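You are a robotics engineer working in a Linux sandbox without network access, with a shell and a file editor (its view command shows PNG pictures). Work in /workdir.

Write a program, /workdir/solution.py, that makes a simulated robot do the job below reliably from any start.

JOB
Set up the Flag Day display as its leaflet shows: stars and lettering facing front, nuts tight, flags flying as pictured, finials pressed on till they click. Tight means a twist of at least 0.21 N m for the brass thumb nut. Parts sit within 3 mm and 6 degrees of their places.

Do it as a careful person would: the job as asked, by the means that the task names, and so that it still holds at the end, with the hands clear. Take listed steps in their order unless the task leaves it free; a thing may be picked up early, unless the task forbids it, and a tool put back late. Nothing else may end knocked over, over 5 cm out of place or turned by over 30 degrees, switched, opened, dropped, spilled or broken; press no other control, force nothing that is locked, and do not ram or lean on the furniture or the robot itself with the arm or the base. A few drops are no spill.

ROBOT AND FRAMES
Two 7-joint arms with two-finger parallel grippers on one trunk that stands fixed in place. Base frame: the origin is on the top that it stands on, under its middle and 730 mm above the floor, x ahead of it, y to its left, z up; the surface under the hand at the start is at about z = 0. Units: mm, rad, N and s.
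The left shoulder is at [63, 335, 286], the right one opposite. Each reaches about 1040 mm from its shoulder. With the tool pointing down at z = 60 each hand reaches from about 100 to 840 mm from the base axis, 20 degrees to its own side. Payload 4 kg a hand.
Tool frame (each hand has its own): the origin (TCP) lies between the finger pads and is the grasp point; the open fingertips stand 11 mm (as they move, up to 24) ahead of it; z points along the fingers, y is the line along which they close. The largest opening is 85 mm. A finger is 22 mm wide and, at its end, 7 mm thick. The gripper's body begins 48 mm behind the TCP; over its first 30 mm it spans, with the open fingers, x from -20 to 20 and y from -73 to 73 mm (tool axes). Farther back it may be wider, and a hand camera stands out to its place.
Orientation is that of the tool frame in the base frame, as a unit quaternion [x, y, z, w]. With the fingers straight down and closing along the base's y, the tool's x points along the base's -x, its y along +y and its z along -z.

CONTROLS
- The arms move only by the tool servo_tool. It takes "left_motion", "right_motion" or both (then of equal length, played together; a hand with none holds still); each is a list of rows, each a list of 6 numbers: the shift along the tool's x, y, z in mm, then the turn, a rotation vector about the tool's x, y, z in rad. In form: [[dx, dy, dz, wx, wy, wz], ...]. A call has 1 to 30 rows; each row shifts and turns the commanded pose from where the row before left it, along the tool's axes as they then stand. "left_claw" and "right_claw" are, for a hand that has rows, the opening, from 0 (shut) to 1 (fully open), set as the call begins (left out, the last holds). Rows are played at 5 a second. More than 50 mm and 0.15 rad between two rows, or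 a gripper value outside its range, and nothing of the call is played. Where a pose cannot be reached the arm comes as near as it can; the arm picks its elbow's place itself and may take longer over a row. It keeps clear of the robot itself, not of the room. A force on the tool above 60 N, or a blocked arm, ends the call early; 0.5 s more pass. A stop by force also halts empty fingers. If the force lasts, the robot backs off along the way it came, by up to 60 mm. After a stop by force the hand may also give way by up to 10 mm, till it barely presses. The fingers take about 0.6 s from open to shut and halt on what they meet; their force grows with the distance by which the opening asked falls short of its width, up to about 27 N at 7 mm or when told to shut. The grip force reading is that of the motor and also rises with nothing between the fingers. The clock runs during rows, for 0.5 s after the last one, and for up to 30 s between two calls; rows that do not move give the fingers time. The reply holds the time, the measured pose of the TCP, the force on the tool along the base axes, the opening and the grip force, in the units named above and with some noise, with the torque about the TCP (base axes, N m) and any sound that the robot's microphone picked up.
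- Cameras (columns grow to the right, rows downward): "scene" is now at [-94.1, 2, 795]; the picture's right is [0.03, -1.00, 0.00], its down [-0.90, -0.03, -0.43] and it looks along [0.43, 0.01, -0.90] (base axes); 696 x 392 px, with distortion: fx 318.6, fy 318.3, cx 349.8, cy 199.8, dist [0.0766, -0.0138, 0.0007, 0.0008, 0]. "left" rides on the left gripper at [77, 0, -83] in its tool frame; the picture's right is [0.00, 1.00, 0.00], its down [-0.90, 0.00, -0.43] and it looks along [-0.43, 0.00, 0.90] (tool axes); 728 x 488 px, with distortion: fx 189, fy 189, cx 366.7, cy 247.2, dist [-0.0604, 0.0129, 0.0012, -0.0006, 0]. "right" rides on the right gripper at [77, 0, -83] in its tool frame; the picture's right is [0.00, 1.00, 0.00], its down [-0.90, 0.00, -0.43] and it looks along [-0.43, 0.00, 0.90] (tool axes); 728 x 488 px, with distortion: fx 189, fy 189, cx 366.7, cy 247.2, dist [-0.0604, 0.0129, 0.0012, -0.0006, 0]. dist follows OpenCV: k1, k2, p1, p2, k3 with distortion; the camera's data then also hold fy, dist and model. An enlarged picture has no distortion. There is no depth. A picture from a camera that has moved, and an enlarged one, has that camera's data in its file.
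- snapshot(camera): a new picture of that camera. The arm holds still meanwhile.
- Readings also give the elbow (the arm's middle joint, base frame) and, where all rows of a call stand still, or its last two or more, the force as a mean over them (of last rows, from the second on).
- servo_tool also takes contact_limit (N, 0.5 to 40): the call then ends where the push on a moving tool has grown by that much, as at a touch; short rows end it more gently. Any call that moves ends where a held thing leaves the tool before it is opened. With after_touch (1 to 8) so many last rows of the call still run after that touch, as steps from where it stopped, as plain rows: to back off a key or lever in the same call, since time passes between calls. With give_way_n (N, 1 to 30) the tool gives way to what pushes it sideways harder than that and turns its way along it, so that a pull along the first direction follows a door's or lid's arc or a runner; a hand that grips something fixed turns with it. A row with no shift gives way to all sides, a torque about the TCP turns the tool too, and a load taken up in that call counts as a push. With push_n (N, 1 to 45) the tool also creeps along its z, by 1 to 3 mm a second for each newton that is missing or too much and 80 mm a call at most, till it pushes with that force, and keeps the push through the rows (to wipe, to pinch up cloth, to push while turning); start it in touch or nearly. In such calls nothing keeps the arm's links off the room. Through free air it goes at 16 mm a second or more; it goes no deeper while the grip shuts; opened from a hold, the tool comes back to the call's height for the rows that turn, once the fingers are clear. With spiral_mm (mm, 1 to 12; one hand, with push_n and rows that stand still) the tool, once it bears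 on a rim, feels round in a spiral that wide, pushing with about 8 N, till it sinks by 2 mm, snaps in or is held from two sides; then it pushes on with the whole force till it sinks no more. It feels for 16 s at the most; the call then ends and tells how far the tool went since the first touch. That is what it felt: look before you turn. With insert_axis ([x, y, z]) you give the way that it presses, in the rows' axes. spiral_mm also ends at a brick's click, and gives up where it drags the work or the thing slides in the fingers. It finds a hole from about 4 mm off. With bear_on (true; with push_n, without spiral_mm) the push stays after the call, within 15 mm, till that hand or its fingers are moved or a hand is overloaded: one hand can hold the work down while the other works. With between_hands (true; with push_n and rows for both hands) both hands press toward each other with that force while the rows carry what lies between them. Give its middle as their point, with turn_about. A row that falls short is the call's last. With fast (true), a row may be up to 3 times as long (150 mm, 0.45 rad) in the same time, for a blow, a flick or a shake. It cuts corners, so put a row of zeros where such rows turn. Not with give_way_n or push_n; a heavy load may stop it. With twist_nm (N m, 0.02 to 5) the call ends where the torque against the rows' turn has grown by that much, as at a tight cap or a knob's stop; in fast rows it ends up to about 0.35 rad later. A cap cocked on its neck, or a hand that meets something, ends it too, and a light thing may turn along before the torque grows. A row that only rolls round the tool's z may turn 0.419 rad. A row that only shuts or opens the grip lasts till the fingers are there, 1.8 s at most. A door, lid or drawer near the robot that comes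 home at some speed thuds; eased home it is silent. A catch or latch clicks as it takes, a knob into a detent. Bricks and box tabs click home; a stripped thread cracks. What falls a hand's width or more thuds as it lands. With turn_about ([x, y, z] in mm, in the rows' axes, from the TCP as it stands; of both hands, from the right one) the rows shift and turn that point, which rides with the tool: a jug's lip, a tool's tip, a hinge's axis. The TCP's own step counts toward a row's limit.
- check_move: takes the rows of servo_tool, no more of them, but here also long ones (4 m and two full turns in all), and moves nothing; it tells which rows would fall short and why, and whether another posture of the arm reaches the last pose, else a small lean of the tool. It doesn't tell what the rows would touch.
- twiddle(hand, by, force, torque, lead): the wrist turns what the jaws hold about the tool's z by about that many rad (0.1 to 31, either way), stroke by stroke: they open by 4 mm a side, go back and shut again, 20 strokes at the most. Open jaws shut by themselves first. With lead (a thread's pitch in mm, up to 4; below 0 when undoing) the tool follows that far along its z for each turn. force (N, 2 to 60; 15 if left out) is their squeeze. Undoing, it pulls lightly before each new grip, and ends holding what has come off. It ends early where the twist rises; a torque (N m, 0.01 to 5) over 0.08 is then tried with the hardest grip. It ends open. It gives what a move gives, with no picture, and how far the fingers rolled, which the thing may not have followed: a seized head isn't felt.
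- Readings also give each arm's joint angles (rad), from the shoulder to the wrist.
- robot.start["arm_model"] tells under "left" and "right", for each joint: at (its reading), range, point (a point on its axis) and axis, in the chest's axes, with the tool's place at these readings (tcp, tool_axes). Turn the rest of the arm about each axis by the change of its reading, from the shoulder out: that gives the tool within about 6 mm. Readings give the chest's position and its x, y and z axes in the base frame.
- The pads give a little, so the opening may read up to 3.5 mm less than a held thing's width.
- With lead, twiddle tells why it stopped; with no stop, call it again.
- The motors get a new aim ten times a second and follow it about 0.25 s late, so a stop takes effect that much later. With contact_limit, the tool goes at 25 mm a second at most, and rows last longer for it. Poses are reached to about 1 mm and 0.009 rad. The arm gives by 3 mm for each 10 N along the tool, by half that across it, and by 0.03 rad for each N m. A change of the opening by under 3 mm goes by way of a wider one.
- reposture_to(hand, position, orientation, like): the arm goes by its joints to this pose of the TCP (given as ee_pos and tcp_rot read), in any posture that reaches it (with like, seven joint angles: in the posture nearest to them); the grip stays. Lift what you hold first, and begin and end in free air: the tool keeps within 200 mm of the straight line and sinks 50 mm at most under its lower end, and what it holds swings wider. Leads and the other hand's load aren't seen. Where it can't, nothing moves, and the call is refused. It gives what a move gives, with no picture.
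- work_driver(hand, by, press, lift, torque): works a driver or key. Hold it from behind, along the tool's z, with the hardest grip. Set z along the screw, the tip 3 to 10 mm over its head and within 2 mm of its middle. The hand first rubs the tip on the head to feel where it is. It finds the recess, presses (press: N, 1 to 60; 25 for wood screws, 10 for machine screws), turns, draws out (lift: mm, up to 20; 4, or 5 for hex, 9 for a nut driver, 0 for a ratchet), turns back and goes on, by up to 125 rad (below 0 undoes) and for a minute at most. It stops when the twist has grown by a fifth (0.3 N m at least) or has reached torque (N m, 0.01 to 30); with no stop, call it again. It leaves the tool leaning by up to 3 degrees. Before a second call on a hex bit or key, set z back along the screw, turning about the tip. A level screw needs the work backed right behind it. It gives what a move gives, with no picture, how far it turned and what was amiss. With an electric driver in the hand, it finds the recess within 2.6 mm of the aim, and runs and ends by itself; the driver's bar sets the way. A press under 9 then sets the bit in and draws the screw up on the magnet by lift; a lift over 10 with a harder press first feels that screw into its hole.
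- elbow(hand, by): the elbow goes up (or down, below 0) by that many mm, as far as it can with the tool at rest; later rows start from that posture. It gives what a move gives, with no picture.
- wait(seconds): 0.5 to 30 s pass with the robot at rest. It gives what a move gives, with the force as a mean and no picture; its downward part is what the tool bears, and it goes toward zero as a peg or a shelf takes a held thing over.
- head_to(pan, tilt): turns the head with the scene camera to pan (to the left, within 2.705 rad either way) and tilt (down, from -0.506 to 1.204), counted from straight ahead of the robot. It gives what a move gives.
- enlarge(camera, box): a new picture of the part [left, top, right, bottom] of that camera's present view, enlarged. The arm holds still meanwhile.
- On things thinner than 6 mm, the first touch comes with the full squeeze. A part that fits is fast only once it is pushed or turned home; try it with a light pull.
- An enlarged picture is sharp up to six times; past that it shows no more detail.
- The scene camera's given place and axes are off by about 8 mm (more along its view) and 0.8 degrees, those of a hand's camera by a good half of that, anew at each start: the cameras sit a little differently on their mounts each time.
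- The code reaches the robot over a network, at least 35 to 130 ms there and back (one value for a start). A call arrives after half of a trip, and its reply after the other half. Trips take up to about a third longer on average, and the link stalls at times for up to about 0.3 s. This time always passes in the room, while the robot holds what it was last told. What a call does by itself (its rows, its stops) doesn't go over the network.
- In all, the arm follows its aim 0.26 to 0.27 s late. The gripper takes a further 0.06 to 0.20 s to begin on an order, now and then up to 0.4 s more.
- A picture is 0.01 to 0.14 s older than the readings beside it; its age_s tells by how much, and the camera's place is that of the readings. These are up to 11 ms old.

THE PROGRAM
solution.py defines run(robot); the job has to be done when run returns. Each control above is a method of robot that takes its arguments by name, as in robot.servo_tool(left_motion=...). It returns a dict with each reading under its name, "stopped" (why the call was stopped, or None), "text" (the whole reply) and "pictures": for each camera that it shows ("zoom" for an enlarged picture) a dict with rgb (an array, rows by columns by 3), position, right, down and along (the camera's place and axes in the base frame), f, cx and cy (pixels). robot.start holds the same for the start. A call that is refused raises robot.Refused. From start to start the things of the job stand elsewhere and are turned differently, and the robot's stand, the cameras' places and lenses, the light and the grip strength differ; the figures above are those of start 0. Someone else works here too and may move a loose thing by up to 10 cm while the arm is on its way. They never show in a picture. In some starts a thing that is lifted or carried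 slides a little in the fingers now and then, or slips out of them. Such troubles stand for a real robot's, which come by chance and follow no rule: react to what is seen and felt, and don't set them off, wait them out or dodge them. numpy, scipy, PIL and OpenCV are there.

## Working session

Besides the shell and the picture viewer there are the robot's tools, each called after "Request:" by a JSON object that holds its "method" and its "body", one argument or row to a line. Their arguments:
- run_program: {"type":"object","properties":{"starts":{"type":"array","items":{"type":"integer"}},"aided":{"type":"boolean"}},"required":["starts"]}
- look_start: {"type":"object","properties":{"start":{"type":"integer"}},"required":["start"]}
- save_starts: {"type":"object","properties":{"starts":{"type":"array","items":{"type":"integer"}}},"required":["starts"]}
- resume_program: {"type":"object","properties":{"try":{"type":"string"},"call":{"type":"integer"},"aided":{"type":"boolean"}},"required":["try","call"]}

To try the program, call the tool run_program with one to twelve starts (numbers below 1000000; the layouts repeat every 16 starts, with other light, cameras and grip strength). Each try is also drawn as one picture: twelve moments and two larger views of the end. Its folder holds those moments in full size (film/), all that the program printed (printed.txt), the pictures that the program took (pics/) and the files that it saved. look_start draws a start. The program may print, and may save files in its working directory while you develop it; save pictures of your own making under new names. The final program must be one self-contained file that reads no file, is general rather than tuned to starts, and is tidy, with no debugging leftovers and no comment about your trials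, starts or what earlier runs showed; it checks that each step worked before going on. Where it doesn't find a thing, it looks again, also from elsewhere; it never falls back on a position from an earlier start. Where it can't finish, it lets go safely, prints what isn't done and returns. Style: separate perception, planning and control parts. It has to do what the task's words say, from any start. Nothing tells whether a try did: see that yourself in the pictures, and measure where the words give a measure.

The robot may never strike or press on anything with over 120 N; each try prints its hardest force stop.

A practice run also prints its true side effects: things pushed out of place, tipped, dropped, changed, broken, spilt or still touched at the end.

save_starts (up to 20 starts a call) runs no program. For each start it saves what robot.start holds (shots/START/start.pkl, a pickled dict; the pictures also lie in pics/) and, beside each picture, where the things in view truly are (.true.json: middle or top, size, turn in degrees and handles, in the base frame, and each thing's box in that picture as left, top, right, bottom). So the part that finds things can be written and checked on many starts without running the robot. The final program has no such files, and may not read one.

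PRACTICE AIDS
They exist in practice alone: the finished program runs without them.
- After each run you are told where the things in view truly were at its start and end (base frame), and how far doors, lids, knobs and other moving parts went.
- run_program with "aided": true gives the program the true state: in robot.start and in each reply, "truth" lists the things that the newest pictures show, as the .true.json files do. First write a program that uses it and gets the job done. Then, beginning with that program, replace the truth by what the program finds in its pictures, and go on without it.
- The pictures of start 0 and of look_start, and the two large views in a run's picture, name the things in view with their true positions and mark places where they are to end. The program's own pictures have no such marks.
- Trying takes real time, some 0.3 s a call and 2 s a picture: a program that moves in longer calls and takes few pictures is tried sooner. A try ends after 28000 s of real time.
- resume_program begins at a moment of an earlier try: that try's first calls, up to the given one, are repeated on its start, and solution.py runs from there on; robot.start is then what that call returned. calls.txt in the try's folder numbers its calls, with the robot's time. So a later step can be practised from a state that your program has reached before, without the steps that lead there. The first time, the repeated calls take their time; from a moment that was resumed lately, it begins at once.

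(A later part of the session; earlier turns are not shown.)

```bash
cd /workdir; cat src/a_models.py
```

```text
"""Sets up the Flag Day display in the order of its leaflet.

Parts of this file: geometry, models of the kit, perception, planning, control, the job.
Lengths are in mm and angles in rad; a pose is a 4 x 4 matrix, in the base frame unless said otherwise.
"""
from contextlib import suppress
from dataclasses import dataclass, field, replace
from functools import cached_property
from itertools import product

import cv2
import numpy as np
from scipy.optimize import linear_sum_assignment
from scipy.spatial.transform import Rotation

# ======================================================================================
# Geometry
# ======================================================================================

X, Y, Z = np.eye(3)
DEG = np.pi / 180


def frame(position=(0, 0, 0), rotation=np.eye(3)):
    pose = np.eye(4)
    pose[:3, :3], pose[:3, 3] = rotation, position
    return pose


def shift(x=0.0, y=0.0, z=0.0):
    return frame((x, y, z))


def turn(vector):
    return frame(rotation=cv2.Rodrigues(np.asarray(vector, float))[0])


def nudge(twist):
    """The pose for three shifts and a rotation vector."""
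    return shift(*twist[:3]) @ turn(twist[3:6])


def inverse(pose):
    return frame(-pose[:3, :3].T @ pose[:3, 3], pose[:3, :3].T)


def carry(pose, points):
    return np.asarray(points, float) @ pose[:3, :3].T + pose[:3, 3]


def carry_each(poses, points):
    """The points as each of the poses carries them: an array of poses by points by 3."""
    return points @ poses[:, :3, :3].transpose(0, 2, 1) + poses[:, None, :3, 3]


def rotation_vector(pose):
    return Rotation.from_matrix(pose[:3, :3]).as_rotvec()


def angle_between(a, b):
    return np.linalg.norm(rotation_vector(inverse(a) @ b))


def distance(a, b):
    return np.linalg.norm(a[:3, 3] - b[:3, 3])


def blend(a, b, share):
    """The pose at that share of the straight way from a to b."""
    rotation = (a @ turn(share * rotation_vector(inverse(a) @ b)))[:3, :3]
    return frame(a[:3, 3] + share * (b[:3, 3] - a[:3, 3]), rotation)


def from_axes(position, axes):
    left, _, right = np.linalg.svd(np.transpose(axes))
    return frame(position, left @ right)


def on_table(x, y, yaw=0.0):
    return shift(x, y) @ turn(yaw * Z)


def heading(pose):
    return np.arctan2(pose[1, 0], pose[0, 0])


def upright(pose):
    return pose[2, 2] > 0.65


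def unit(vector):
    return vector / (np.linalg.norm(vector, axis=-1, keepdims=True) + 1e-12)


@dataclass(eq=False)
class Box:
    pose: np.ndarray
    half: np.ndarray

    @staticmethod
    def spanning(xs, ys, zs):
        ends = np.array([xs, ys, zs], float)
        return Box(frame(ends.mean(axis=1)), np.abs(ends[:, 1] - ends[:, 0]) / 2)

    @staticmethod
    def along(start, end, radius):
        """The box around a link."""
        axis = unit(end - start)
        side = unit(np.cross(axis, (0.01, 1.0, 0.0)))
        pose = from_axes((start + end) / 2, (side, np.cross(axis, side), axis))
        return Box(pose, radius + Z * np.linalg.norm(end - start) / 2)

    def moved(self, pose):
        return type(self)(pose @ self.pose, self.half)

    def corners(self):
        return carry(self.pose, np.array(list(product((-1, 1), repeat=3))) * self.half)

    def gaps(self, points):
        """How far the points lie outside the box; below zero inside it."""
        return signed_length(np.abs(carry(inverse(self.pose), points)) - self.half)

    def crossing(self, eye, points):
        """At which shares of the way from the eye to each point the ray enters and leaves the box."""
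        back = inverse(self.pose)
        start = carry(back, eye)
        ray = carry(back, points) - start + 1e-9
        a, b = (-self.half - start) / ray, (self.half - start) / ray
        return np.minimum(a, b).max(axis=1), np.minimum(np.maximum(a, b).min(axis=1), 0.995)

    def hides(self, eye, points):
        enter, leave = self.crossing(eye, points)
        return (0 < enter) & (enter < leave)


class Drum(Box):
    """The cylinder about y that fits into the box."""

    def gaps(self, points):
        local = carry(inverse(self.pose), points)
        beyond = np.stack([np.hypot(local[..., 0], local[..., 2]), np.abs(local[..., 1])], axis=-1) - self.half[:2]
        return signed_length(beyond)

    def hides(self, eye, points):
        shares = np.linspace(*self.crossing(eye, points), 12, axis=1)
        inside = self.gaps(eye + shares[..., None] * (points - eye)[:, None]) < 0
        return super().hides(eye, points) & inside.any(axis=1)


def signed_length(beyond):
    return np.linalg.norm(np.maximum(beyond, 0), axis=-1) + np.minimum(beyond.max(axis=-1), 0)


def ring(radius, z=0.0, count=36):
    angle = np.linspace(0, 2 * np.pi, count, endpoint=False)
    return np.c_[radius * np.cos(angle), radius * np.sin(angle), np.full(count, z)]


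def oblong(dx, dy):
    return np.array([(-dx, -dy, 0), (dx, -dy, 0), (dx, dy, 0), (-dx, dy, 0)], float)


def lathe(*profile, count=36):
    """The points of a convex body of revolution, from (z, radius) pairs."""
    return np.vstack([ring(radius, z, count) for z, radius in profile])


def block(xs, ys, zs):
    return Box.spanning(xs, ys, zs).corners()


def balls(radius, xs, ys, zs):
    return np.array([(*centre, radius) for centre in product(xs, ys, zs)], float)


# ======================================================================================
# Models of the kit, the room and the hand
# A part's origin is the middle of its underside; x runs to the display's right, y to its back.
# ======================================================================================

FOOT_TOP, PLINTH_HEIGHT, EAR_HEIGHT, DOME_RADIUS = 17.8, 12.0, 14.0, 64.0
STUD_X, STUD_Y, STUD_TOP, STUD_HOLE = 98.0, 12.0, 54.0, 3.65
SLOT_Y, SLOT_HALF, SLOT_DEPTH = -40.0, (50.6, 3.3), 12.0
PLAQUE_HALF, PLAQUE_HEIGHT, HOLDER_FLOOR, HOLDER_TOP = 50.0, 42.0, 5.0, 16.0
NUT_HEIGHT, THREAD_LENGTH, THREAD_PITCH, TIGHT = 14.0, 7.3, 1.0, 0.21
FINIAL_HEIGHT, FINIAL_SOCKET = 34.0, 10.0
STAFF_RADIUS, SOCKET_RADIUS, SOCKET_DEPTH, RACK_FLOOR, RACK_TOP = 4.0, 4.2, 30.0, 10.0, 36.0
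STAFF_LENGTH = {"white": 180.0, "blue": 165.0, "red": 150.0}
BANNER_LENGTH, BANNER_HEIGHT, BANNER_DROP = 74.0, 48.0, 16.0
SAG = 2 * DEG       # a flag leans this much towards its banner, in the rack and in its socket
RACK_PITCH, RACK_ORDER = 56.0, ("white", "blue", "blue", "red", "red")
LEAFLET_HALF, LEAFLET_SLANT, LEAFLET_LEAN = 210.0, 297.0, 25 * DEG

# The arch's sockets in the leaflet's order: staff colour, lean to the right, y. Banners fly to the side they lean to.
SOCKETS = [("white", 0.0, 15.0), ("blue", 22 * DEG, 0.0), ("blue", -22 * DEG, 0.0),
           ("red", 44 * DEG, -15.0), ("red", -44 * DEG, -15.0)]


def socket_mouth(lean, y):
    """A socket's mouth in the arch's frame, with z out of the socket and x the way its banner flies."""
    return shift(y=y) @ turn(lean * Y) @ shift(z=DOME_RADIUS) @ turn((np.pi if lean < 0 else 0.0) * Z)


def sagged(pose, pivot):
    """A flag's pose once it has leant over about that height of its staff."""
    return pose @ shift(z=pivot) @ turn(SAG * Y) @ shift(z=-pivot)


def finial_seat(colour):
    """Where a finial sits, in the frame of the flag of that colour."""
    return shift(z=STAFF_LENGTH[colour] - FINIAL_SOCKET)


def rack_slot(number):
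    """Where a flag stands in the rack, whose origin is under the first flag and whose x is the way the banners fly."""
    return sagged(shift(0, -number * RACK_PITCH, RACK_FLOOR), 100)


@dataclass(eq=False)
class Shape:
    """What a kind of thing looks like and how much room it takes, in its own frame."""
    name: str
    colour: str
    pieces: list                                    # convex point sets that make up its outline
    boxes: list                                     # its bulk as an obstacle
    balls: np.ndarray = None                        # its bulk when carried
    holes: list = field(default_factory=list)       # rims of dark holes, anticlockwise seen from outside
    creases: list = field(default_factory=list)     # rims of faces that show within the outline, likewise
    rests: list = field(default_factory=lambda: [np.eye(4)])   # the ways it can lie on the table
    period: float = 2 * np.pi                       # the turn about z after which its outline repeats

    @cached_property
    def points(self):
        return np.vstack(self.pieces)


def foot_shape():
    slot, top = oblong(*SLOT_HALF) + (0, SLOT_Y, FOOT_TOP), oblong(125, 55) + (0, 0, FOOT_TOP)
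    studs = [Box.spanning((x - 3, x + 3), (STUD_Y - 3, STUD_Y + 3), (FOOT_TOP, STUD_TOP)) for x in (-STUD_X, STUD_X)]
    body = Box.spanning((-125, 125), (-55, 55), (0, FOOT_TOP))
    return Shape("foot", "iron", [body.corners()], [body] + studs, holes=[slot], creases=[top], period=np.pi)


def stud_holes(z):
    return [ring(STUD_HOLE, z) + (x, 0, 0) for x in (-STUD_X, STUD_X)]


def plinth_shape():
    body = Box.spanning((-116, 116), (-29, 29), (0, PLINTH_HEIGHT))
    return Shape("plinth", "red", [body.corners()], [body], balls(7, np.linspace(-110, 110, 15), (-23, 0, 23), [7]),
                 stud_holes(PLINTH_HEIGHT), period=np.pi)


def arch_shape():
    angle = np.linspace(0, np.pi, 41)
    dome = np.array([(DOME_RADIUS * np.cos(a), y, DOME_RADIUS * np.sin(a)) for a in angle for y in (-27, 27)])
    ears = Box.spanning((-112, 112), (-18, 18), (0, EAR_HEIGHT))
    drum = Drum(np.eye(4), np.array([DOME_RADIUS, 27, DOME_RADIUS]))
    sockets = [carry(socket_mouth(lean, y), ring(SOCKET_RADIUS, -1.8)) for _, lean, y in SOCKETS]
    bulk = np.vstack([balls(8, np.linspace(-105, 105, 15), (-11, 11), [8]), balls(14, (-48, -16, 16, 48), (-14, 14), [15]),
                      balls(24, (-20, 20), [0], [38])])
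    return Shape("arch", "blue", [dome, ears.corners()], [ears, drum], bulk, stud_holes(EAR_HEIGHT) + sockets,
                 period=np.pi)


def nut_shape():
    wheel = carry(turn(15 * DEG * Z), lathe((3.3, 14), (NUT_HEIGHT - 0.3, 14), (NUT_HEIGHT, 13.7), count=12))
    return Shape("nut", "gold", [wheel], [Box.spanning((-12, 12), (-12, 12), (0, NUT_HEIGHT))],
                 balls(7, (-6, 6), (-6, 6), [7]), period=30 * DEG)


def plaque_shape(hidden=0.0):
    body = Box.spanning((-50, 50), (-3, 3), (hidden, PLAQUE_HEIGHT))
    return Shape("plaque", "white", [body.corners()], [body], balls(4, np.linspace(-46, 46, 9), [0], (4, 21, 38)),
                 rests=[shift(z=HOLDER_FLOOR)], period=np.pi)


def flag_shape(colour):
    top, r = STAFF_LENGTH[colour], STAFF_RADIUS
    staff = lathe((0, 2.45), (0.4, 3.2), (1.5, r), (top - 1.5, r), (top - 0.4, 3.2), (top, 2.45))
    low, high = top - BANNER_DROP - BANNER_HEIGHT, top - BANNER_DROP
    boxes = [Box.spanning((-r, r), (-r, r), (0, top)), Box.spanning((r, r + BANNER_LENGTH), (-1, 1), (low, high))]
    bulk = np.vstack([balls(r, [0], [0], np.linspace(r, top - r, 16)),
                      balls(4, np.linspace(12, BANNER_LENGTH, 6), [0], np.linspace(low + 4, high - 4, 4))])
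    return Shape(colour + " flag", colour, [staff], boxes, bulk, creases=[ring(2.45, top)], rests=[shift(z=RACK_FLOOR)])


def finial_shape():
    pieces = [lathe((0, 7.5), (13.5, 7.5), (15, 5.5)),
              lathe((16, 5.5), (18, 7.3), (20, 8.0), (23, 7.4), (27, 5.4), (31, 3.1), (FINIAL_HEIGHT, 1.0))]
    return Shape("finial", "gold", pieces, [Box.spanning((-7, 7), (-7, 7), (0, FINIAL_HEIGHT))],
                 balls(7, [0], [0], (7, 17, 27)), period=0.0)


def leaflet_shape():
    sheet = Box.spanning((-LEAFLET_HALF, LEAFLET_HALF), (0, 3), (0, LEAFLET_SLANT)).moved(turn(-LEAFLET_LEAN * X))
    prop = Box.spanning((-LEAFLET_HALF, LEAFLET_HALF), (70, 190), (0, 150))
    return Shape("leaflet", "white", [sheet.corners()], [sheet, prop])


FOOT, PLINTH, ARCH, NUT, FINIAL, LEAFLET = (make() for make in (foot_shape, plinth_shape, arch_shape, nut_shape,
                                                                finial_shape, leaflet_shape))
PLAQUE, PLAQUE_IN_HOLDER = plaque_shape(), plaque_shape(HOLDER_TOP - HOLDER_FLOOR)
FLAGS = {colour: flag_shape(colour) for colour in STAFF_LENGTH}
FALLEN_FINIAL = replace(FINIAL, rests=[shift(z=7.5) @ turn(88.6 * DEG * Y)])
PART_OF = {PLAQUE_IN_HOLDER: PLAQUE, FALLEN_FINIAL: FINIAL}

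KIT = {PLINTH: 1, ARCH: 1, NUT: 2, PLAQUE: 1, FINIAL: 5} | {shape: RACK_ORDER.count(colour) for colour, shape in FLAGS.items()}

RACK = Box.spanning((-27, 21), (-4 * RACK_PITCH - 33, 33), (0, RACK_TOP))
HOLDER = Box.spanning((-62, 62), (-18, 18), (0, HOLDER_TOP))

TOOL_DOWN = turn(np.pi * Y)
FULL_OPENING, WRIST_BACK, CAMERA_AT = 85.0, 309.0, (77.0, 0.0, -83.0)
TRUNK = [Box.spanning((-50, 50), (-50, 50), (0, 45)), Box.spanning((-110, 92), (-27, 27), (60, 112)),
         Box.spanning((-18, 18), (-18, 18), (0, 720)).moved(shift(-8, 0, 110) @ turn(-16 * DEG * Y)),
         Box.spanning((-220, -50), (-70, 70), (740, 900))]


def fingertip(opening):
    """How far the fingertips stand ahead of the TCP."""
    return np.interp(opening, (0, 15, 29, 45, 59, 72, 85), (24.3, 24.4, 23.7, 21.8, 19.0, 15.5, 11.0))


def hand_balls(opening):
    """The bulk of the gripper with its cameras, in the tool frame."""
    tip, y = fingertip(opening), opening / 2

    def pair(radius, xs, side, zs):
        return balls(radius, xs, (-side, side), zs)

    return np.vstack([pair(3.5, (-7.5, 0, 7.5), y + 3.5, [tip - 3.5]), pair(6, (-5, 5), y + 6, (tip - 11, tip - 21, tip - 31)),
                      pair(9, (-4, 4), y + 19, [tip - 48]), pair(9, (-9, 9), y + 4, [tip - 50]),
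                      pair(13, [0], 31 + 0.65 * y, [tip - 65]), pair(14, [0], 45 + y / 3, [-68]), pair(21, [0], 14, [-69]),
                      pair(17, [-42], 10, (-93, -114)), pair(25, [81], 8, [-101]), pair(27, [55], 26, [-160]),
                      balls(41, [0], [0], (-108, -140))])


def hand_boxes(opening):
    """What the hand hides from its own camera, in the tool frame."""
    tip, y = fingertip(opening), opening / 2
    boxes = [Box.spanning((-21, 21), (-45, 45), (-85, -48))]
    for side in (-1, 1):
        boxes.append(Box.spanning((-12, 12), (side * (y + 0.3), side * (y + 13)), (tip - 40, tip + 0.7)))
        boxes.append(Box.spanning((-19, 19), (side * (y + 0.3), side * (y + 40)), (-80, tip - 33)))
    return boxes
```

```bash
cd /workdir; cat src/c_planning.py
```

```text
# ======================================================================================
# Planning
# ======================================================================================

class Setback(Exception):
    """An attempt went wrong in a way that another attempt may mend."""


class Refusal(Setback):
    """The robot refused a call, and did not move."""


class DeadEnd(Exception):
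    """The job cannot be finished."""


@dataclass(eq=False)
class Thing:
    shape: Shape
    pose: np.ndarray
    certainty: float = 0.0      # the score of the best picture of it
    outline: Shape = None       # what shows of it, if that is less than its shape

    def way_out(self):
        """The shift that frees it: along its own z if it stands in or on something, else off the table."""
        return 40 * self.pose[:3, 2] if upright(self.pose) and self.pose[2, 3] > 2 else 14 * Z

    def middle(self):
        return carry(self.pose, self.shape.points.mean(axis=0))

    def boxes(self):
        return [box.moved(self.pose) for box in self.shape.boxes]


def boxes_of(things):
    return [box for thing in things for box in thing.boxes()]


class Arm:
    """One arm's kinematics. Postures come in arrays, one row of seven joint angles each."""
    LOWEST = np.array([-2.8, -1.2, -2.8, 0.3, -2.6, 0.2, -2.9])
    HIGHEST = np.array([2.8, 2.0, 2.8, 2.47, 2.6, 1.98, 2.9])
    SWIVELS = (0.0, -0.6, 0.6, -1.2, 1.2)

    def __init__(self, side, model, chest):
        self.side, self.zero = side, np.array(model["at"])
        self.points = carry(chest, model["point"])
        self.axes = unit(np.array(model["axis"]) @ chest[:3, :3].T)
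        self.tool = chest @ from_axes(model["tcp"], model["tool_axes"])
        self.spin = np.sign(self.axes[0, 2])
        # Out of the other arm's way: the left arm turns aside, the right one, which has the wall beside it, stands up.
        self.parked = np.array([0.7 * self.spin, -0.25, 0, 1.5, 0, 1.89, 0] if side == "left" else [0, -0.45, 0, 0.75, 0, 1.3, 0])

    def forward(self, postures):
        """The tool's poses, and the points and directions of the joints' axes."""
        motion = np.tile(np.eye(4), (len(postures), 1, 1))
        points, axes = [], []
        for point, axis, angle in zip(self.points, self.axes, (postures - self.zero).T):
            points.append(motion[:, :3, :3] @ point + motion[:, :3, 3])
            axes.append(motion[:, :3, :3] @ axis)
            step = np.tile(np.eye(4), (len(postures), 1, 1))
            step[:, :3, :3] = Rotation.from_rotvec(angle[:, None] * axis).as_matrix()
            step[:, :3, 3] = point - step[:, :3, :3] @ point
            motion = motion @ step
        return motion @ self.tool, np.stack(points, axis=1), np.stack(axes, axis=1)

    def solve(self, tools, swivel):
        """Postures that reach the poses with the third joint at swivel, and their strain (infinite if out of reach)."""
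        wrists = tools[:, :3, 3] - WRIST_BACK * tools[:, :3, 2] - self.points[1]
        postures = np.tile([0.0, 0.4, 0.0, 1.6, 0.0, 1.1, 0.0], (len(tools), 1))
        postures[:, 0], postures[:, 2] = self.spin * np.arctan2(wrists[:, 1], wrists[:, 0]), swivel
        free, open_ = [0, 1, 3, 4, 5], np.arange(len(tools))
        for _ in range(18):
            now, points, axes = self.forward(postures[open_])
            goal, pointing = tools[open_], now[:, None, :3, 2]
            miss = np.c_[(goal[:, :3, 3] - now[:, :3, 3]) / 300, goal[:, :3, 2] - now[:, :3, 2]]
            slopes = np.concatenate([np.cross(axes, now[:, None, :3, 3] - points) / 300, np.cross(axes, pointing)], axis=2)[:, free]
            step = np.linalg.solve(slopes @ slopes.transpose(0, 2, 1) + 2e-3 * np.eye(5), slopes @ miss[:, :, None])[:, :, 0]
            postures[np.ix_(open_, free)] += step / np.maximum(1, np.abs(step).max(axis=1, keepdims=True) / 0.5)
            open_ = open_[np.abs(miss).max(axis=1) > 3e-3]
            if not len(open_):
                break
        now, _, axes = self.forward(postures)
        x_now, x_goal = now[:, :3, 0], tools[:, :3, 0]
        postures[:, 6] = np.arctan2((np.cross(x_now, x_goal) * axes[:, 6]).sum(axis=1), (x_now * x_goal).sum(axis=1))
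        slack = np.minimum(postures - self.LOWEST, self.HIGHEST - postures)
        strain = 0.4 * (np.clip(1 - slack / 0.3, 0, 1) ** 2).sum(axis=1) + 0.15 * np.abs(swivel)
        strain[(slack < 0).any(axis=1)] = np.inf
        strain[open_] = np.inf
        return postures, strain

    def joints(self, postures):
        """Shoulder, elbow, wrist and flange."""
        tools, points, _ = self.forward(postures)
        return points[:, 1], points[:, 3], points[:, 5], tools[:, :3, 3] - 175 * tools[:, :3, 2]

    def link_balls(self, postures):
        shoulder, elbow, wrist, flange = self.joints(postures)
        links = ((shoulder, elbow, 7), (elbow, wrist, 6), (wrist, flange, 3))
        centres = [start + share * (end - start) for start, end, count in links for share in np.arange(1, count + 1) / count]
        return np.stack(centres[2:], axis=1), np.array([50] * 4 + [62] + [46] * 5 + [54] + [42] * 3, float)

    def boxes(self, posture):
        shoulder, elbow, wrist, flange = (point[0] for point in self.joints(posture[None]))
        tool = self.forward(posture[None])[0][0]
        return [Box.along(shoulder * (1, 1, 0), shoulder, 55), Box.along(shoulder, elbow, 58), Box.along(elbow, wrist, 52),
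                Box.along(wrist, flange, 48), Box.spanning((-58, 104), (-73, 73), (-190, 24)).moved(tool)]


def crowding(centres, radii, margins, boxes):
    """For each row of balls, how far they intrude on their margins around the boxes; infinite where they would touch."""
    cost, middles = np.zeros(len(centres)), centres.mean(axis=1)
    nearby = (np.linalg.norm(centres - middles[:, None], axis=2) + radii + margins).max(axis=1)
    for box in boxes:
        rows = np.flatnonzero((box.gaps(middles) < nearby) & np.isfinite(cost))
        gaps = box.gaps(centres[rows]) - radii
        cost[rows] += np.where(gaps.min(axis=1) < 0.3, np.inf, np.maximum(1 - (gaps / margins).min(axis=1), 0) ** 2)
    return cost


def hand_crowding(tools, bulk, boxes, extra=0.0):
    """The crowding of balls that ride with the tool: those near the fingertips need the least margin."""
    margins = np.clip(4 + 0.1 * (20 - bulk[:, 2]), 4, 30) + extra
    return crowding(carry_each(tools, bulk[:, :3]), bulk[:, 3], margins, boxes)


def arm_crowding(arm, postures, boxes):
    centres, radii = arm.link_balls(postures)
    return crowding(centres, radii, np.full(len(radii), 45.0), boxes)


def rate(arm, strokes, bulk, boxes):
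    """The cost of each stroke (a few tool poses that are passed in one posture), and the posture for its last pose."""
    count, length = strokes.shape[:2]
    cost = hand_crowding(strokes.reshape(-1, 4, 4), bulk, boxes).reshape(count, length).max(axis=1)
    best, chosen = np.full(count, np.inf), np.zeros((count, 7))
    for swivel in Arm.SWIVELS:
        rows = np.flatnonzero(np.isfinite(cost) & (best > 0.15 * abs(swivel) + 0.05))
        if len(rows):
            postures, strain = arm.solve(strokes[rows].reshape(-1, 4, 4), swivel)
            valid = np.isfinite(strain)
            strain[valid] += arm_crowding(arm, postures[valid], boxes)
            strain, postures = strain.reshape(-1, length).max(axis=1), postures.reshape(-1, length, 7)
            strain[np.ptp(postures, axis=1).max(axis=1) > 1.5] = np.inf
            better = strain < best[rows]
            best[rows[better]], chosen[rows[better]] = strain[better], postures[better, -1]
    return cost + best, chosen


# ---- Grips ----

@dataclass(eq=False)
class Grip:
    tool: np.ndarray        # the tool's pose in the part's frame
    cost: float


def grip_at(height, aside, azimuth, tilt, width, cost=0.0):
    """A grip with the fingertips at that height of the part and that far aside, across the closing line.
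    It is turned by azimuth about the part's z, and tilted about the closing line."""
    tool = turn(azimuth * DEG * Z) @ shift(aside, 0, height) @ TOOL_DOWN @ turn(tilt * DEG * Y) @ shift(z=-fingertip(width))
    return Grip(tool, cost + 0.25 * (tilt / 30) ** 2)


def corner_drop(tilt):
    """How far below the middle of a tilted fingertip its corner lies."""
    return 9.0 * abs(np.sin(tilt * DEG))


def plinth_grips():
    return [grip_at(2 + corner_drop(tilt), x, azimuth, tilt, 58, (x / 80) ** 2)
            for x, azimuth, tilt in product((-75, -60, -40, -20, 0, 20, 40, 60, 75), (0, 180), (-30, -15, 0, 15, 30))]


def arch_grips():
    return [grip_at(z, x, azimuth, tilt, 54, (x / 50) ** 2 + (z - 22) / 60)
            for x, z, azimuth, tilt in product((-25, 0, 25), (22, 36), (0, 180), (-40, -25, -12, 0, 12, 25, 40))]


def nut_grips():
    return [grip_at(3, 0, 0, 0, 28)]


def plaque_grips():
    return [grip_at(z, x, azimuth, tilt, 6, (x / 60) ** 2 + (z - 22) / 40)
            for x, z, azimuth, tilt in product((-38, -30, 30, 38), (26, 30, 34), (0, 180), range(-40, 41, 10))]


def flag_grips(shape):
    """At the top of the staff: with the fingers on both sides of the banner, or turned any way above it."""
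    top = STAFF_LENGTH[shape.colour]
    astride = [grip_at(top - depth, 0, azimuth, tilt, 8, 0.02 * (24 - depth) + 0.0005 * azimuth)
               for depth, azimuth, tilt in product((24, 17, 11), (0, 180), range(-44, 45, 11))]
    azimuths = [angle for angle in range(0, 360, 30 if shape.colour == "red" else 90) if angle % 180]
    above = [grip_at(top - 13 + corner_drop(tilt), aside, azimuth, tilt, 8, 0.15 + 0.02 * abs(aside) + 0.1 * bool(azimuth % 90))
             for aside, azimuth, tilt in product((-4, 0, 4), azimuths, range(-44, 45, 11))]
    return astride + above


def finial_grips():
    return [grip_at(z + corner_drop(tilt), x, 0, tilt, 16, 0.03 * abs(x) + 0.03 * (z - 3))
            for x, z, tilt in product((-6, -3, 0, 3, 6), (3, 9), range(-45, 46, 15))]


def likes_of(shape, pose):
    """The poses in which a thing of that shape looks and works the same."""
    count = {FINIAL: 24, NUT: 12, PLINTH: 2}.get(shape, 1)
    angles = np.linspace(0, 2 * np.pi, count, endpoint=False)
    return np.array([pose @ turn(angle * Z) for angle in angles])


@dataclass(eq=False)
class Reach:
    """A way to get at a part: its pose (one of its likes) and the posture in which the hand hovers over it."""
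    part: np.ndarray
    hover: np.ndarray
    posture: np.ndarray
    cost: float


def best_reaches(arm, grips, parts, way, bulk, boxes):
    """For each grip the best of the part's poses; way(tool) is the shift from there to where the hand hovers."""
    tools = [part @ grip for grip in grips for part in parts]
    strokes = np.array([[frame(share * way(tool)) @ tool for share in (0.0, 0.3, 1.0)] for tool in tools])
    cost, postures = rate(arm, strokes, bulk, boxes)
    cost = cost + 0.03 * np.abs(postures[:, 6])
    rows = np.arange(len(grips)) * len(parts) + cost.reshape(len(grips), -1).argmin(axis=1)
    return [Reach(parts[row % len(parts)], strokes[row, -1], postures[row], cost[row]) for row in rows]


def best_viewpoint(arm, target, span, bulk, boxes, azimuth=None, across=None, asides=(0.0,)):
    """A pose, with its posture and cost, from which the hand's camera sees the target from about that far.
    azimuth is the preferred turn of the hand; across is the normal of a plane that is not to be seen edge-on;
    asides tells how far to the side of the picture the target may be, in spans."""
    options = list(product(np.arange(12) * 30 * DEG, (0, -20 * DEG, 20 * DEG, -40 * DEG, 40 * DEG), (1.0, 0.8), asides))
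    tools = np.array([frame(target) @ turn(yaw * Z) @ TOOL_DOWN @ turn(tilt * Y) @ shift(-55, aside * share * span, 83 - share * span)
                      for yaw, tilt, share, aside in options])
    yaw, tilt, share, _ = np.transpose(options)
    eyes = carry_each(tools, np.array([CAMERA_AT]))[:, 0]
    rows = np.arange(len(tools)) if across is None else np.flatnonzero(np.abs(unit(eyes - target) @ across) > 0.55)
    cost, postures = rate(arm, tools[rows, None], bulk + (0, 0, 0, 12), boxes)
    cost += (tilt ** 2 + 1 - share)[rows] + (0.1 * np.abs(postures[:, 6]) if azimuth is None else 1 - np.cos(yaw[rows] - azimuth))
    if across is not None:
        cost += 0.3 * (eyes[rows, 0] > target[0])
    best = cost.argmin()
    return tools[rows[best]], postures[best], cost[best]


# ---- Routes ----

def near_upper_arm(arm, postures, tools, bulk):
    """Infinite for the postures in which something that rides with the tool comes near the arm's own upper link."""
    shoulder, elbow = (point[:, None] for point in arm.joints(postures)[:2])
    centres, link = carry_each(tools, bulk[:, :3]) - shoulder, elbow - shoulder
    shares = np.clip((centres * link).sum(axis=2) / (link * link).sum(axis=2), 0, 1)
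    gaps = np.linalg.norm(centres - shares[..., None] * link, axis=2) - bulk[:, 3]
    return np.where(gaps.min(axis=1) < 75, np.inf, 0.0)


def swing_costs(arm, starts, ends, bulk, boxes, samples=32):
    """The cost of going by the joints from each start posture to its end posture."""
    postures = np.linspace(starts, ends, samples, axis=1).reshape(-1, 7)
    tools = arm.forward(postures)[0]
    cost = 2 * hand_crowding(tools, bulk + (0, 0, 0, 5), boxes, extra=22.0) + arm_crowding(arm, postures, boxes)
    cost += near_upper_arm(arm, postures, tools, bulk)
    cost, places = cost.reshape(-1, samples), tools[:, :3, 3].reshape(-1, samples, 3)
    lean = np.arccos(np.clip(-tools[:, 2, 2], -1, 1)).reshape(-1, samples)
    line = np.linspace(places[:, 0], places[:, -1], samples, axis=1)
    astray = (places[:, :, 2].min(axis=1) < line[:, :, 2].min(axis=1) - 40) | (np.linalg.norm(places - line, axis=2).max(axis=1) > 170)
    return np.where(astray, np.inf, cost.max(axis=1) + cost.mean(axis=1) + 0.5 * np.maximum(lean - 0.8, 0).max(axis=1))


def exits(arm, tool, posture, bulk, boxes):
    """Postures out in the open that straight moves from the tool's pose lead to, and the cost of each move."""
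    slants = [unit(np.array([np.cos(a), np.sin(a), 0.5])) for a in np.arange(8) * 45 * DEG]
    ways, lengths = np.array([Z, -tool[:3, 2]] + slants), np.arange(0, 301, 10.0)
    tools = np.array([frame(length * way) @ tool for way in ways for length in lengths])
    postures, strain = arm.solve(tools, posture[2])
    cost = hand_crowding(tools, bulk, boxes) + arm_crowding(arm, postures, boxes)
    cost[~np.isfinite(strain) | (np.abs(postures - posture).max(axis=1) > 1.5)] = np.inf
    cost, postures = cost.reshape(len(ways), -1), postures.reshape(len(ways), -1, 7)
    cost[:, 0], postures[:, 0] = 0.0, posture
    cost = np.maximum.accumulate(cost, axis=1) + lengths / 1000
    stops = [0, 3, 6, 10, 14, 19, 24, 30]
    others, toll = postures[1:, stops[1:]].reshape(-1, 7), cost[1:, stops[1:]].ravel() + 0.15
    best = np.argsort(toll + swing_costs(arm, others, others, bulk, boxes, samples=1))[:3]
    postures, cost = np.vstack([postures[0, stops], others[best]]), np.append(cost[0, stops], toll[best])
    return postures[np.isfinite(cost)], cost[np.isfinite(cost)]


def plan_route(arm, start, start_posture, goal, goal_posture, bulk, boxes):
    """Straight out, across by the joints (if that is better, by way of a further posture) and straight in.
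    Returns the postures between these legs."""
    def table(starts, ends):
        pairs = np.array(list(product(starts, ends)))
        return swing_costs(arm, pairs[:, 0], pairs[:, 1], bulk, boxes).reshape(len(starts), len(ends))

    outs, out_cost = exits(arm, start, start_posture, bulk, boxes)
    ins, in_cost = exits(arm, goal, goal_posture, bulk, boxes)
    direct = out_cost[:, None] + table(outs, ins) + in_cost
    i, j = np.unravel_index(direct.argmin(), direct.shape)
    best, route = direct[i, j], [outs[i], ins[j]]
    if best > 0.9:
        random = np.random.default_rng(0)
        vias = outs[-1] + random.uniform(size=(400, 1)) * (ins[-1] - outs[-1]) + (0, -0.2, 0, 0, 0, 0, 0)
        vias += random.normal(size=vias.shape) * (0.25, 0.25, 0, 0.3, 0.2, 0.2, 0.8)
        vias = np.clip(vias, Arm.LOWEST + 0.2, Arm.HIGHEST - 0.2)
        vias = vias[swing_costs(arm, vias, vias, bulk, boxes, samples=1) < 0.2][:30]
        if len(vias):
            first, second = out_cost[:, None] + table(outs, vias), in_cost[:, None] + table(ins, vias)
            total = first.min(axis=0) + second.min(axis=0) + 0.3
            k = total.argmin()
            if total[k] < best:
                best, route = total[k], [outs[first[:, k].argmin()], vias[k], ins[second[:, k].argmin()]]
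    if not np.isfinite(best):
        raise Setback(f"no clear route for the {arm.side} arm")
    return np.array(route)


# ---- The steps of the leaflet ----

HOVER = 55.0        # how high over a loose part the hand stops to look
STRAIGHT = np.array([1.75, 2.75, 3.25, 4.0]) * DEG      # how far a banner may be turned, from one last look to the next


@dataclass(eq=False)
class Step:
    name: str
    shape: Shape
    base: "Step"            # the step of the part that this one goes on
    seat: np.ndarray        # where the part ends, in the frame of that part
    entry: float = 0.0      # how far it slides along its z to get there
    grips: list = None
    width: float = 0.0      # of the part between the fingers
    play: float = 12.0      # by how much more the fingers open around it
    thing: Thing = None     # the part, once it is in place
    retaken: bool = False   # whether the part has sat askew once and been taken out again

    def goal(self):
        return self.base.thing.pose @ self.seat if self.base else self.seat

    def towards(self, home):
        """The step that only stands the part in that pose."""
        return replace(self, base=None, seat=home, entry=np.linalg.norm(Thing(self.shape, home).way_out()) - 14)

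    def twist(self):
        """By how much a flag is turned about its staff, out of the plane of the display."""
        local = inverse(self.base.thing.pose) @ self.thing.pose
        wanted = unit(np.cross(Y, local[:3, 2])) * np.sign(self.seat[0, 0])
        return np.arctan2(np.cross(wanted, local[:3, 0]) @ local[:3, 2], wanted @ local[:3, 0])


def banner_set(colour, lean):
    """The inner banners are set a little towards the back, so that a finger fits between each and the next staff."""
    return 0.0 if colour == "red" else 2 * DEG * (-1 if lean < 0 else 1)


def leaflet_steps():
    """The foot's step, and the others in the leaflet's order; the steps of one list may be taken in any order."""
    ear_top = FOOT_TOP + PLINTH_HEIGHT + EAR_HEIGHT
    foot = Step("foot", FOOT, None, None)
    plinth = Step("plinth", PLINTH, foot, shift(0, STUD_Y, FOOT_TOP), STUD_TOP - FOOT_TOP, plinth_grips(), 58)
    arch = Step("arch", ARCH, foot, shift(0, STUD_Y, ear_top - EAR_HEIGHT), STUD_TOP - ear_top + EAR_HEIGHT, arch_grips(), 54)
    nuts = [Step(f"{side} nut", NUT, foot, shift(x, STUD_Y, ear_top), STUD_TOP - ear_top, nut_grips(), 28)
            for side, x in (("left", -STUD_X), ("right", STUD_X))]
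    plaque = Step("plaque", PLAQUE, foot, shift(0, SLOT_Y, FOOT_TOP - SLOT_DEPTH), SLOT_DEPTH, plaque_grips(), 6)
    flags = [Step(f"{'' if lean == 0 else 'right ' if lean > 0 else 'left '}{colour} flag", FLAGS[colour], arch,
                  socket_mouth(lean, y) @ shift(z=-SOCKET_DEPTH) @ turn(banner_set(colour, lean) * Z), SOCKET_DEPTH,
                  flag_grips(FLAGS[colour]), 8, 14) for colour, lean, y in SOCKETS]
    finials = [Step(f"finial of the {flag.name}", FINIAL, flag, finial_seat(flag.shape.colour), FINIAL_SOCKET, finial_grips(), 16)
               for flag in reversed(flags)]
    return foot, [[plinth], [arch], nuts, [plaque], flags[:1], flags[1:3], flags[3:], finials]


class Room:
    """What is known of the table: the foot, the loose and the mounted parts, and what else is in the way."""

    def __init__(self, columns, right_limit):
        self.foot, self.leaflets, self.loose, self.mounted = None, [], [], []
        self.columns = columns              # the boxes of the arms' feet
        self.stands = {}                    # the poses of the rack and of the plaque's holder
        self.right_limit = right_limit      # the arms keep to the left of this y, for the wall's sake

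    def things(self):
        return ([self.foot] if self.foot else []) + self.leaflets + self.loose + self.mounted

    def boxes(self, without=None):
        far = (-2000, 2000)
        boxes = TRUNK + self.columns + self.stand_boxes() + [Box.spanning(far, far, (-500, -2)), Box.spanning(far, (-2000, self.right_limit), far)]
        if self.foot is None:
            return boxes + [Box.spanning((120, 900), far, (0, 200)), Box.spanning((610, 900), far, (0, 270))]
        boxes.append(Box.spanning((60, 900), (self.foot.pose[1, 3] + 520, 2000), (0, 80)))
        return boxes + boxes_of(thing for thing in self.things() if thing is not without)

    def known(self, shape):
        """The loose things of that shape, the surest first."""
        return sorted((thing for thing in self.loose if thing.shape is shape), key=lambda thing: -thing.certainty)

    @staticmethod
    def missing(shape, things):
        """Whether the kit has more parts of that shape than these things hold."""
        return sum(thing.shape is shape for thing in things) < KIT[shape]

    def stand_boxes(self):
        return [box.moved(pose) for box, pose in self.stands.items()]

    def free_spots(self):
        """A few spots on the table with room around them, that both hands can get at."""
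        spots = np.array(list(product(range(200, 500, 50), range(-250, 251, 50), [0])), float)
        room = np.min([box.gaps(spots + 90 * Z) for box in self.boxes()] + [box.gaps(spots) for box in boxes_of(self.things())], axis=0)
        return spots[np.argsort(np.abs(spots[:, 1]) / 20 - room)[:5]]

    def homes(self, shape):
        """Poses in which a loose part of that shape can stand."""
        if shape in FLAGS.values():
            slots = [self.stands[RACK] @ rack_slot(number) for number in range(len(RACK_ORDER))]
            return [slot for slot in slots if all(distance(slot, thing.pose) > 20 for thing in self.loose if upright(thing.pose))]
        if shape is PLAQUE:
            return [self.stands[HOLDER] @ shift(z=HOLDER_FLOOR) @ turn(angle * Z) for angle in (0, np.pi)]
        return [on_table(x, y, heading(self.foot.pose)) for x, y, _ in self.free_spots()]

    def move_foot(self, pose):
        """Takes a new measure of the foot; what is mounted on it goes along."""
        motion = pose @ inverse(self.foot.pose)
        for thing in [self.foot] + self.mounted:
            thing.pose = motion @ thing.pose


@dataclass(eq=False)
class Plan:
    arm: Arm
    step: Step
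    thing: Thing
    grip: np.ndarray
    pick: Reach
    cost: float


def pick_reaches(arm, step, grips, thing, boxes):
    """Parts that stand in something are approached along their own z, the others along the fingers."""
    def way(tool):
        return HOVER * (unit(thing.way_out()) if np.linalg.norm(thing.way_out()) > 20 else -tool[:3, 2])

    return best_reaches(arm, grips, likes_of(step.shape, thing.pose), way, hand_balls(step.width + step.play), boxes)


def seat_reaches(arm, step, grips, boxes, likes=None, leeway=0.0):
    """The part hovers over the mouth of its seat, where the hand's camera should see its lower end.
    leeway is how much nearer than usual the hand may come to things."""
    way = (step.entry + 20) * step.goal()[:3, 2]
    likes = likes_of(step.shape, step.goal()) if likes is None else likes
    reaches = best_reaches(arm, grips, likes, lambda tool: way, hand_balls(step.width) - (0, 0, 0, leeway), boxes)
    lower_end = step.goal()[:3, 3] + way + np.outer(np.linspace(0, 0.3, 4), step.shape.points[:, 2].max() * unit(way))
    for reach in reaches:
        if np.isfinite(reach.cost) and any(box.hides(carry(reach.hover, CAMERA_AT), lower_end).any() for box in boxes):
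            reach.cost += 0.6
    return reaches


def plan_hover(arm, step, grip, boxes, tried=None):
    """How to hold the part over its seat; if that can be done, turned well away from the pose that was tried."""
    reach = seat_reaches(arm, step, [grip], boxes, leeway=2.0)[0]
    others = [] if tried is None else [like for like in likes_of(step.shape, step.goal()) if abs(like[:3, 0] @ tried[:3, 0]) < 0.7]
    if others and (other := seat_reaches(arm, step, [grip], boxes, others, 2.0)[0]).cost < reach.cost + 0.7:
        return other
    if not np.isfinite(reach.cost):
        raise Setback(f"the {step.name} cannot be seated as it is held")
    return reach


class HoleSearch:
    """Where to try next for a hole that should lie at (0, 0), given where it was not."""

    def __init__(self):
        self.spots = np.array(list(product(np.arange(-5, 5.01, 0.2), repeat=2)))
        far = np.linalg.norm(self.spots, axis=1)
        self.belief, self.errors = (1 + (far / 1.2) ** 2) ** -2.5, []
        self.aim = np.zeros(2)

    def missed_at(self, spot):
        self.belief *= 1 - 0.9 * np.exp(-(np.linalg.norm(self.spots - spot, axis=1) / 0.8) ** 4)
        self.errors.append(spot - self.aim)
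        side = int(np.sqrt(len(self.spots)))
        best = self.spots[cv2.GaussianBlur(self.belief.reshape(side, side), (0, 0), 2.5).argmax()]
        self.aim = best - np.clip(np.sum(self.errors, axis=0) / (len(self.errors) + 1), -1.5, 1.5)


def plan_stage(arms, tolls, steps, things, room):
    """Shares out the things among steps that take the same kind of part, and plans the first of these steps, if any can be.
    tolls tells for each arm what it costs to bring it into play."""
    grips = steps[0].grips
    tools, plans = [grip.tool for grip in grips], {}
    for arm, other in zip(arms, reversed(arms)):
        parked = other.boxes(other.parked)
        seats = [seat_reaches(arm, step, tools, room.boxes() + parked) for step in steps]
        picks = [pick_reaches(arm, steps[0], tools, thing, room.boxes(without=thing) + parked) for thing in things]
        for (i, step), (j, thing) in product(enumerate(steps), enumerate(things)):
            costs = [grip.cost + pick.cost + seat.cost for grip, pick, seat in zip(grips, picks[j], seats[i])]
            best = int(np.argmin(costs))
            plan = Plan(arm, step, thing, tools[best], picks[j][best], costs[best] + tolls[arm.side])
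            plans[i, j] = min(plan, plans.get((i, j), plan), key=lambda option: option.cost)
    table = np.array([[min(plans[i, j].cost, 100.0) for j in range(len(things))] for i in range(len(steps))])
    chosen = [plans[pair] for pair in zip(*linear_sum_assignment(table)) if np.isfinite(plans[pair].cost)]
    return min(chosen, key=lambda plan: tolls[plan.arm.side], default=None)


def plan_regrip(arms, tolls, step, room):
    """Plans to take hold of a mounted finial, by its bulb."""
    grips = [grip_at(14, 0, 0, tilt, step.width) for tilt in range(-45, 46, 15)]
    plans = []
    for arm, other in zip(arms, reversed(arms)):
        boxes = room.boxes(without=step.thing) + other.boxes(other.parked)
        picks = pick_reaches(arm, step, [grip.tool for grip in grips], step.thing, boxes)
        plans += [Plan(arm, step, step.thing, grip.tool, pick, grip.cost + pick.cost + tolls[arm.side]) for grip, pick in zip(grips, picks)]
    best = min(plans, key=lambda plan: plan.cost)
    if not np.isfinite(best.cost):
        raise Setback(f"no way to take hold of the {step.name}")
    return best


def free_roll(arm, posture, bulk, boxes):
    """How far the hand can roll back (below zero) and forth about its z from that posture.
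    The elbow swivels along with a roll, to the side that spares the last joint."""
    ends = []
    for sense in (-1, 1):
        rolls = sense * np.arange(0, max(2.7 + sense * posture[6], 0.1), 0.1)
        tools = arm.forward(posture[None])[0][0] @ np.array([turn(roll * Z) for roll in rolls])
        one, other = (arm.solve(tools, posture[2] + side * 0.5 * rolls)[0] for side in (-1, 1))
        postures = np.where(np.abs(one[:, 6:]) < np.abs(other[:, 6:]), one, other)
        blocked = np.flatnonzero((hand_crowding(tools, bulk, boxes) > 0.35) | (arm_crowding(arm, postures, boxes) > 0.6))
        ends.append(rolls[max(blocked[0] - 1, 0)] if len(blocked) else rolls[-1])
    return ends


def carried_bulk(shape, in_hand, opening):
    held = shape.balls.copy()
    held[:, :3] = carry(in_hand, held[:, :3])
    return np.vstack([hand_balls(opening), held])
```

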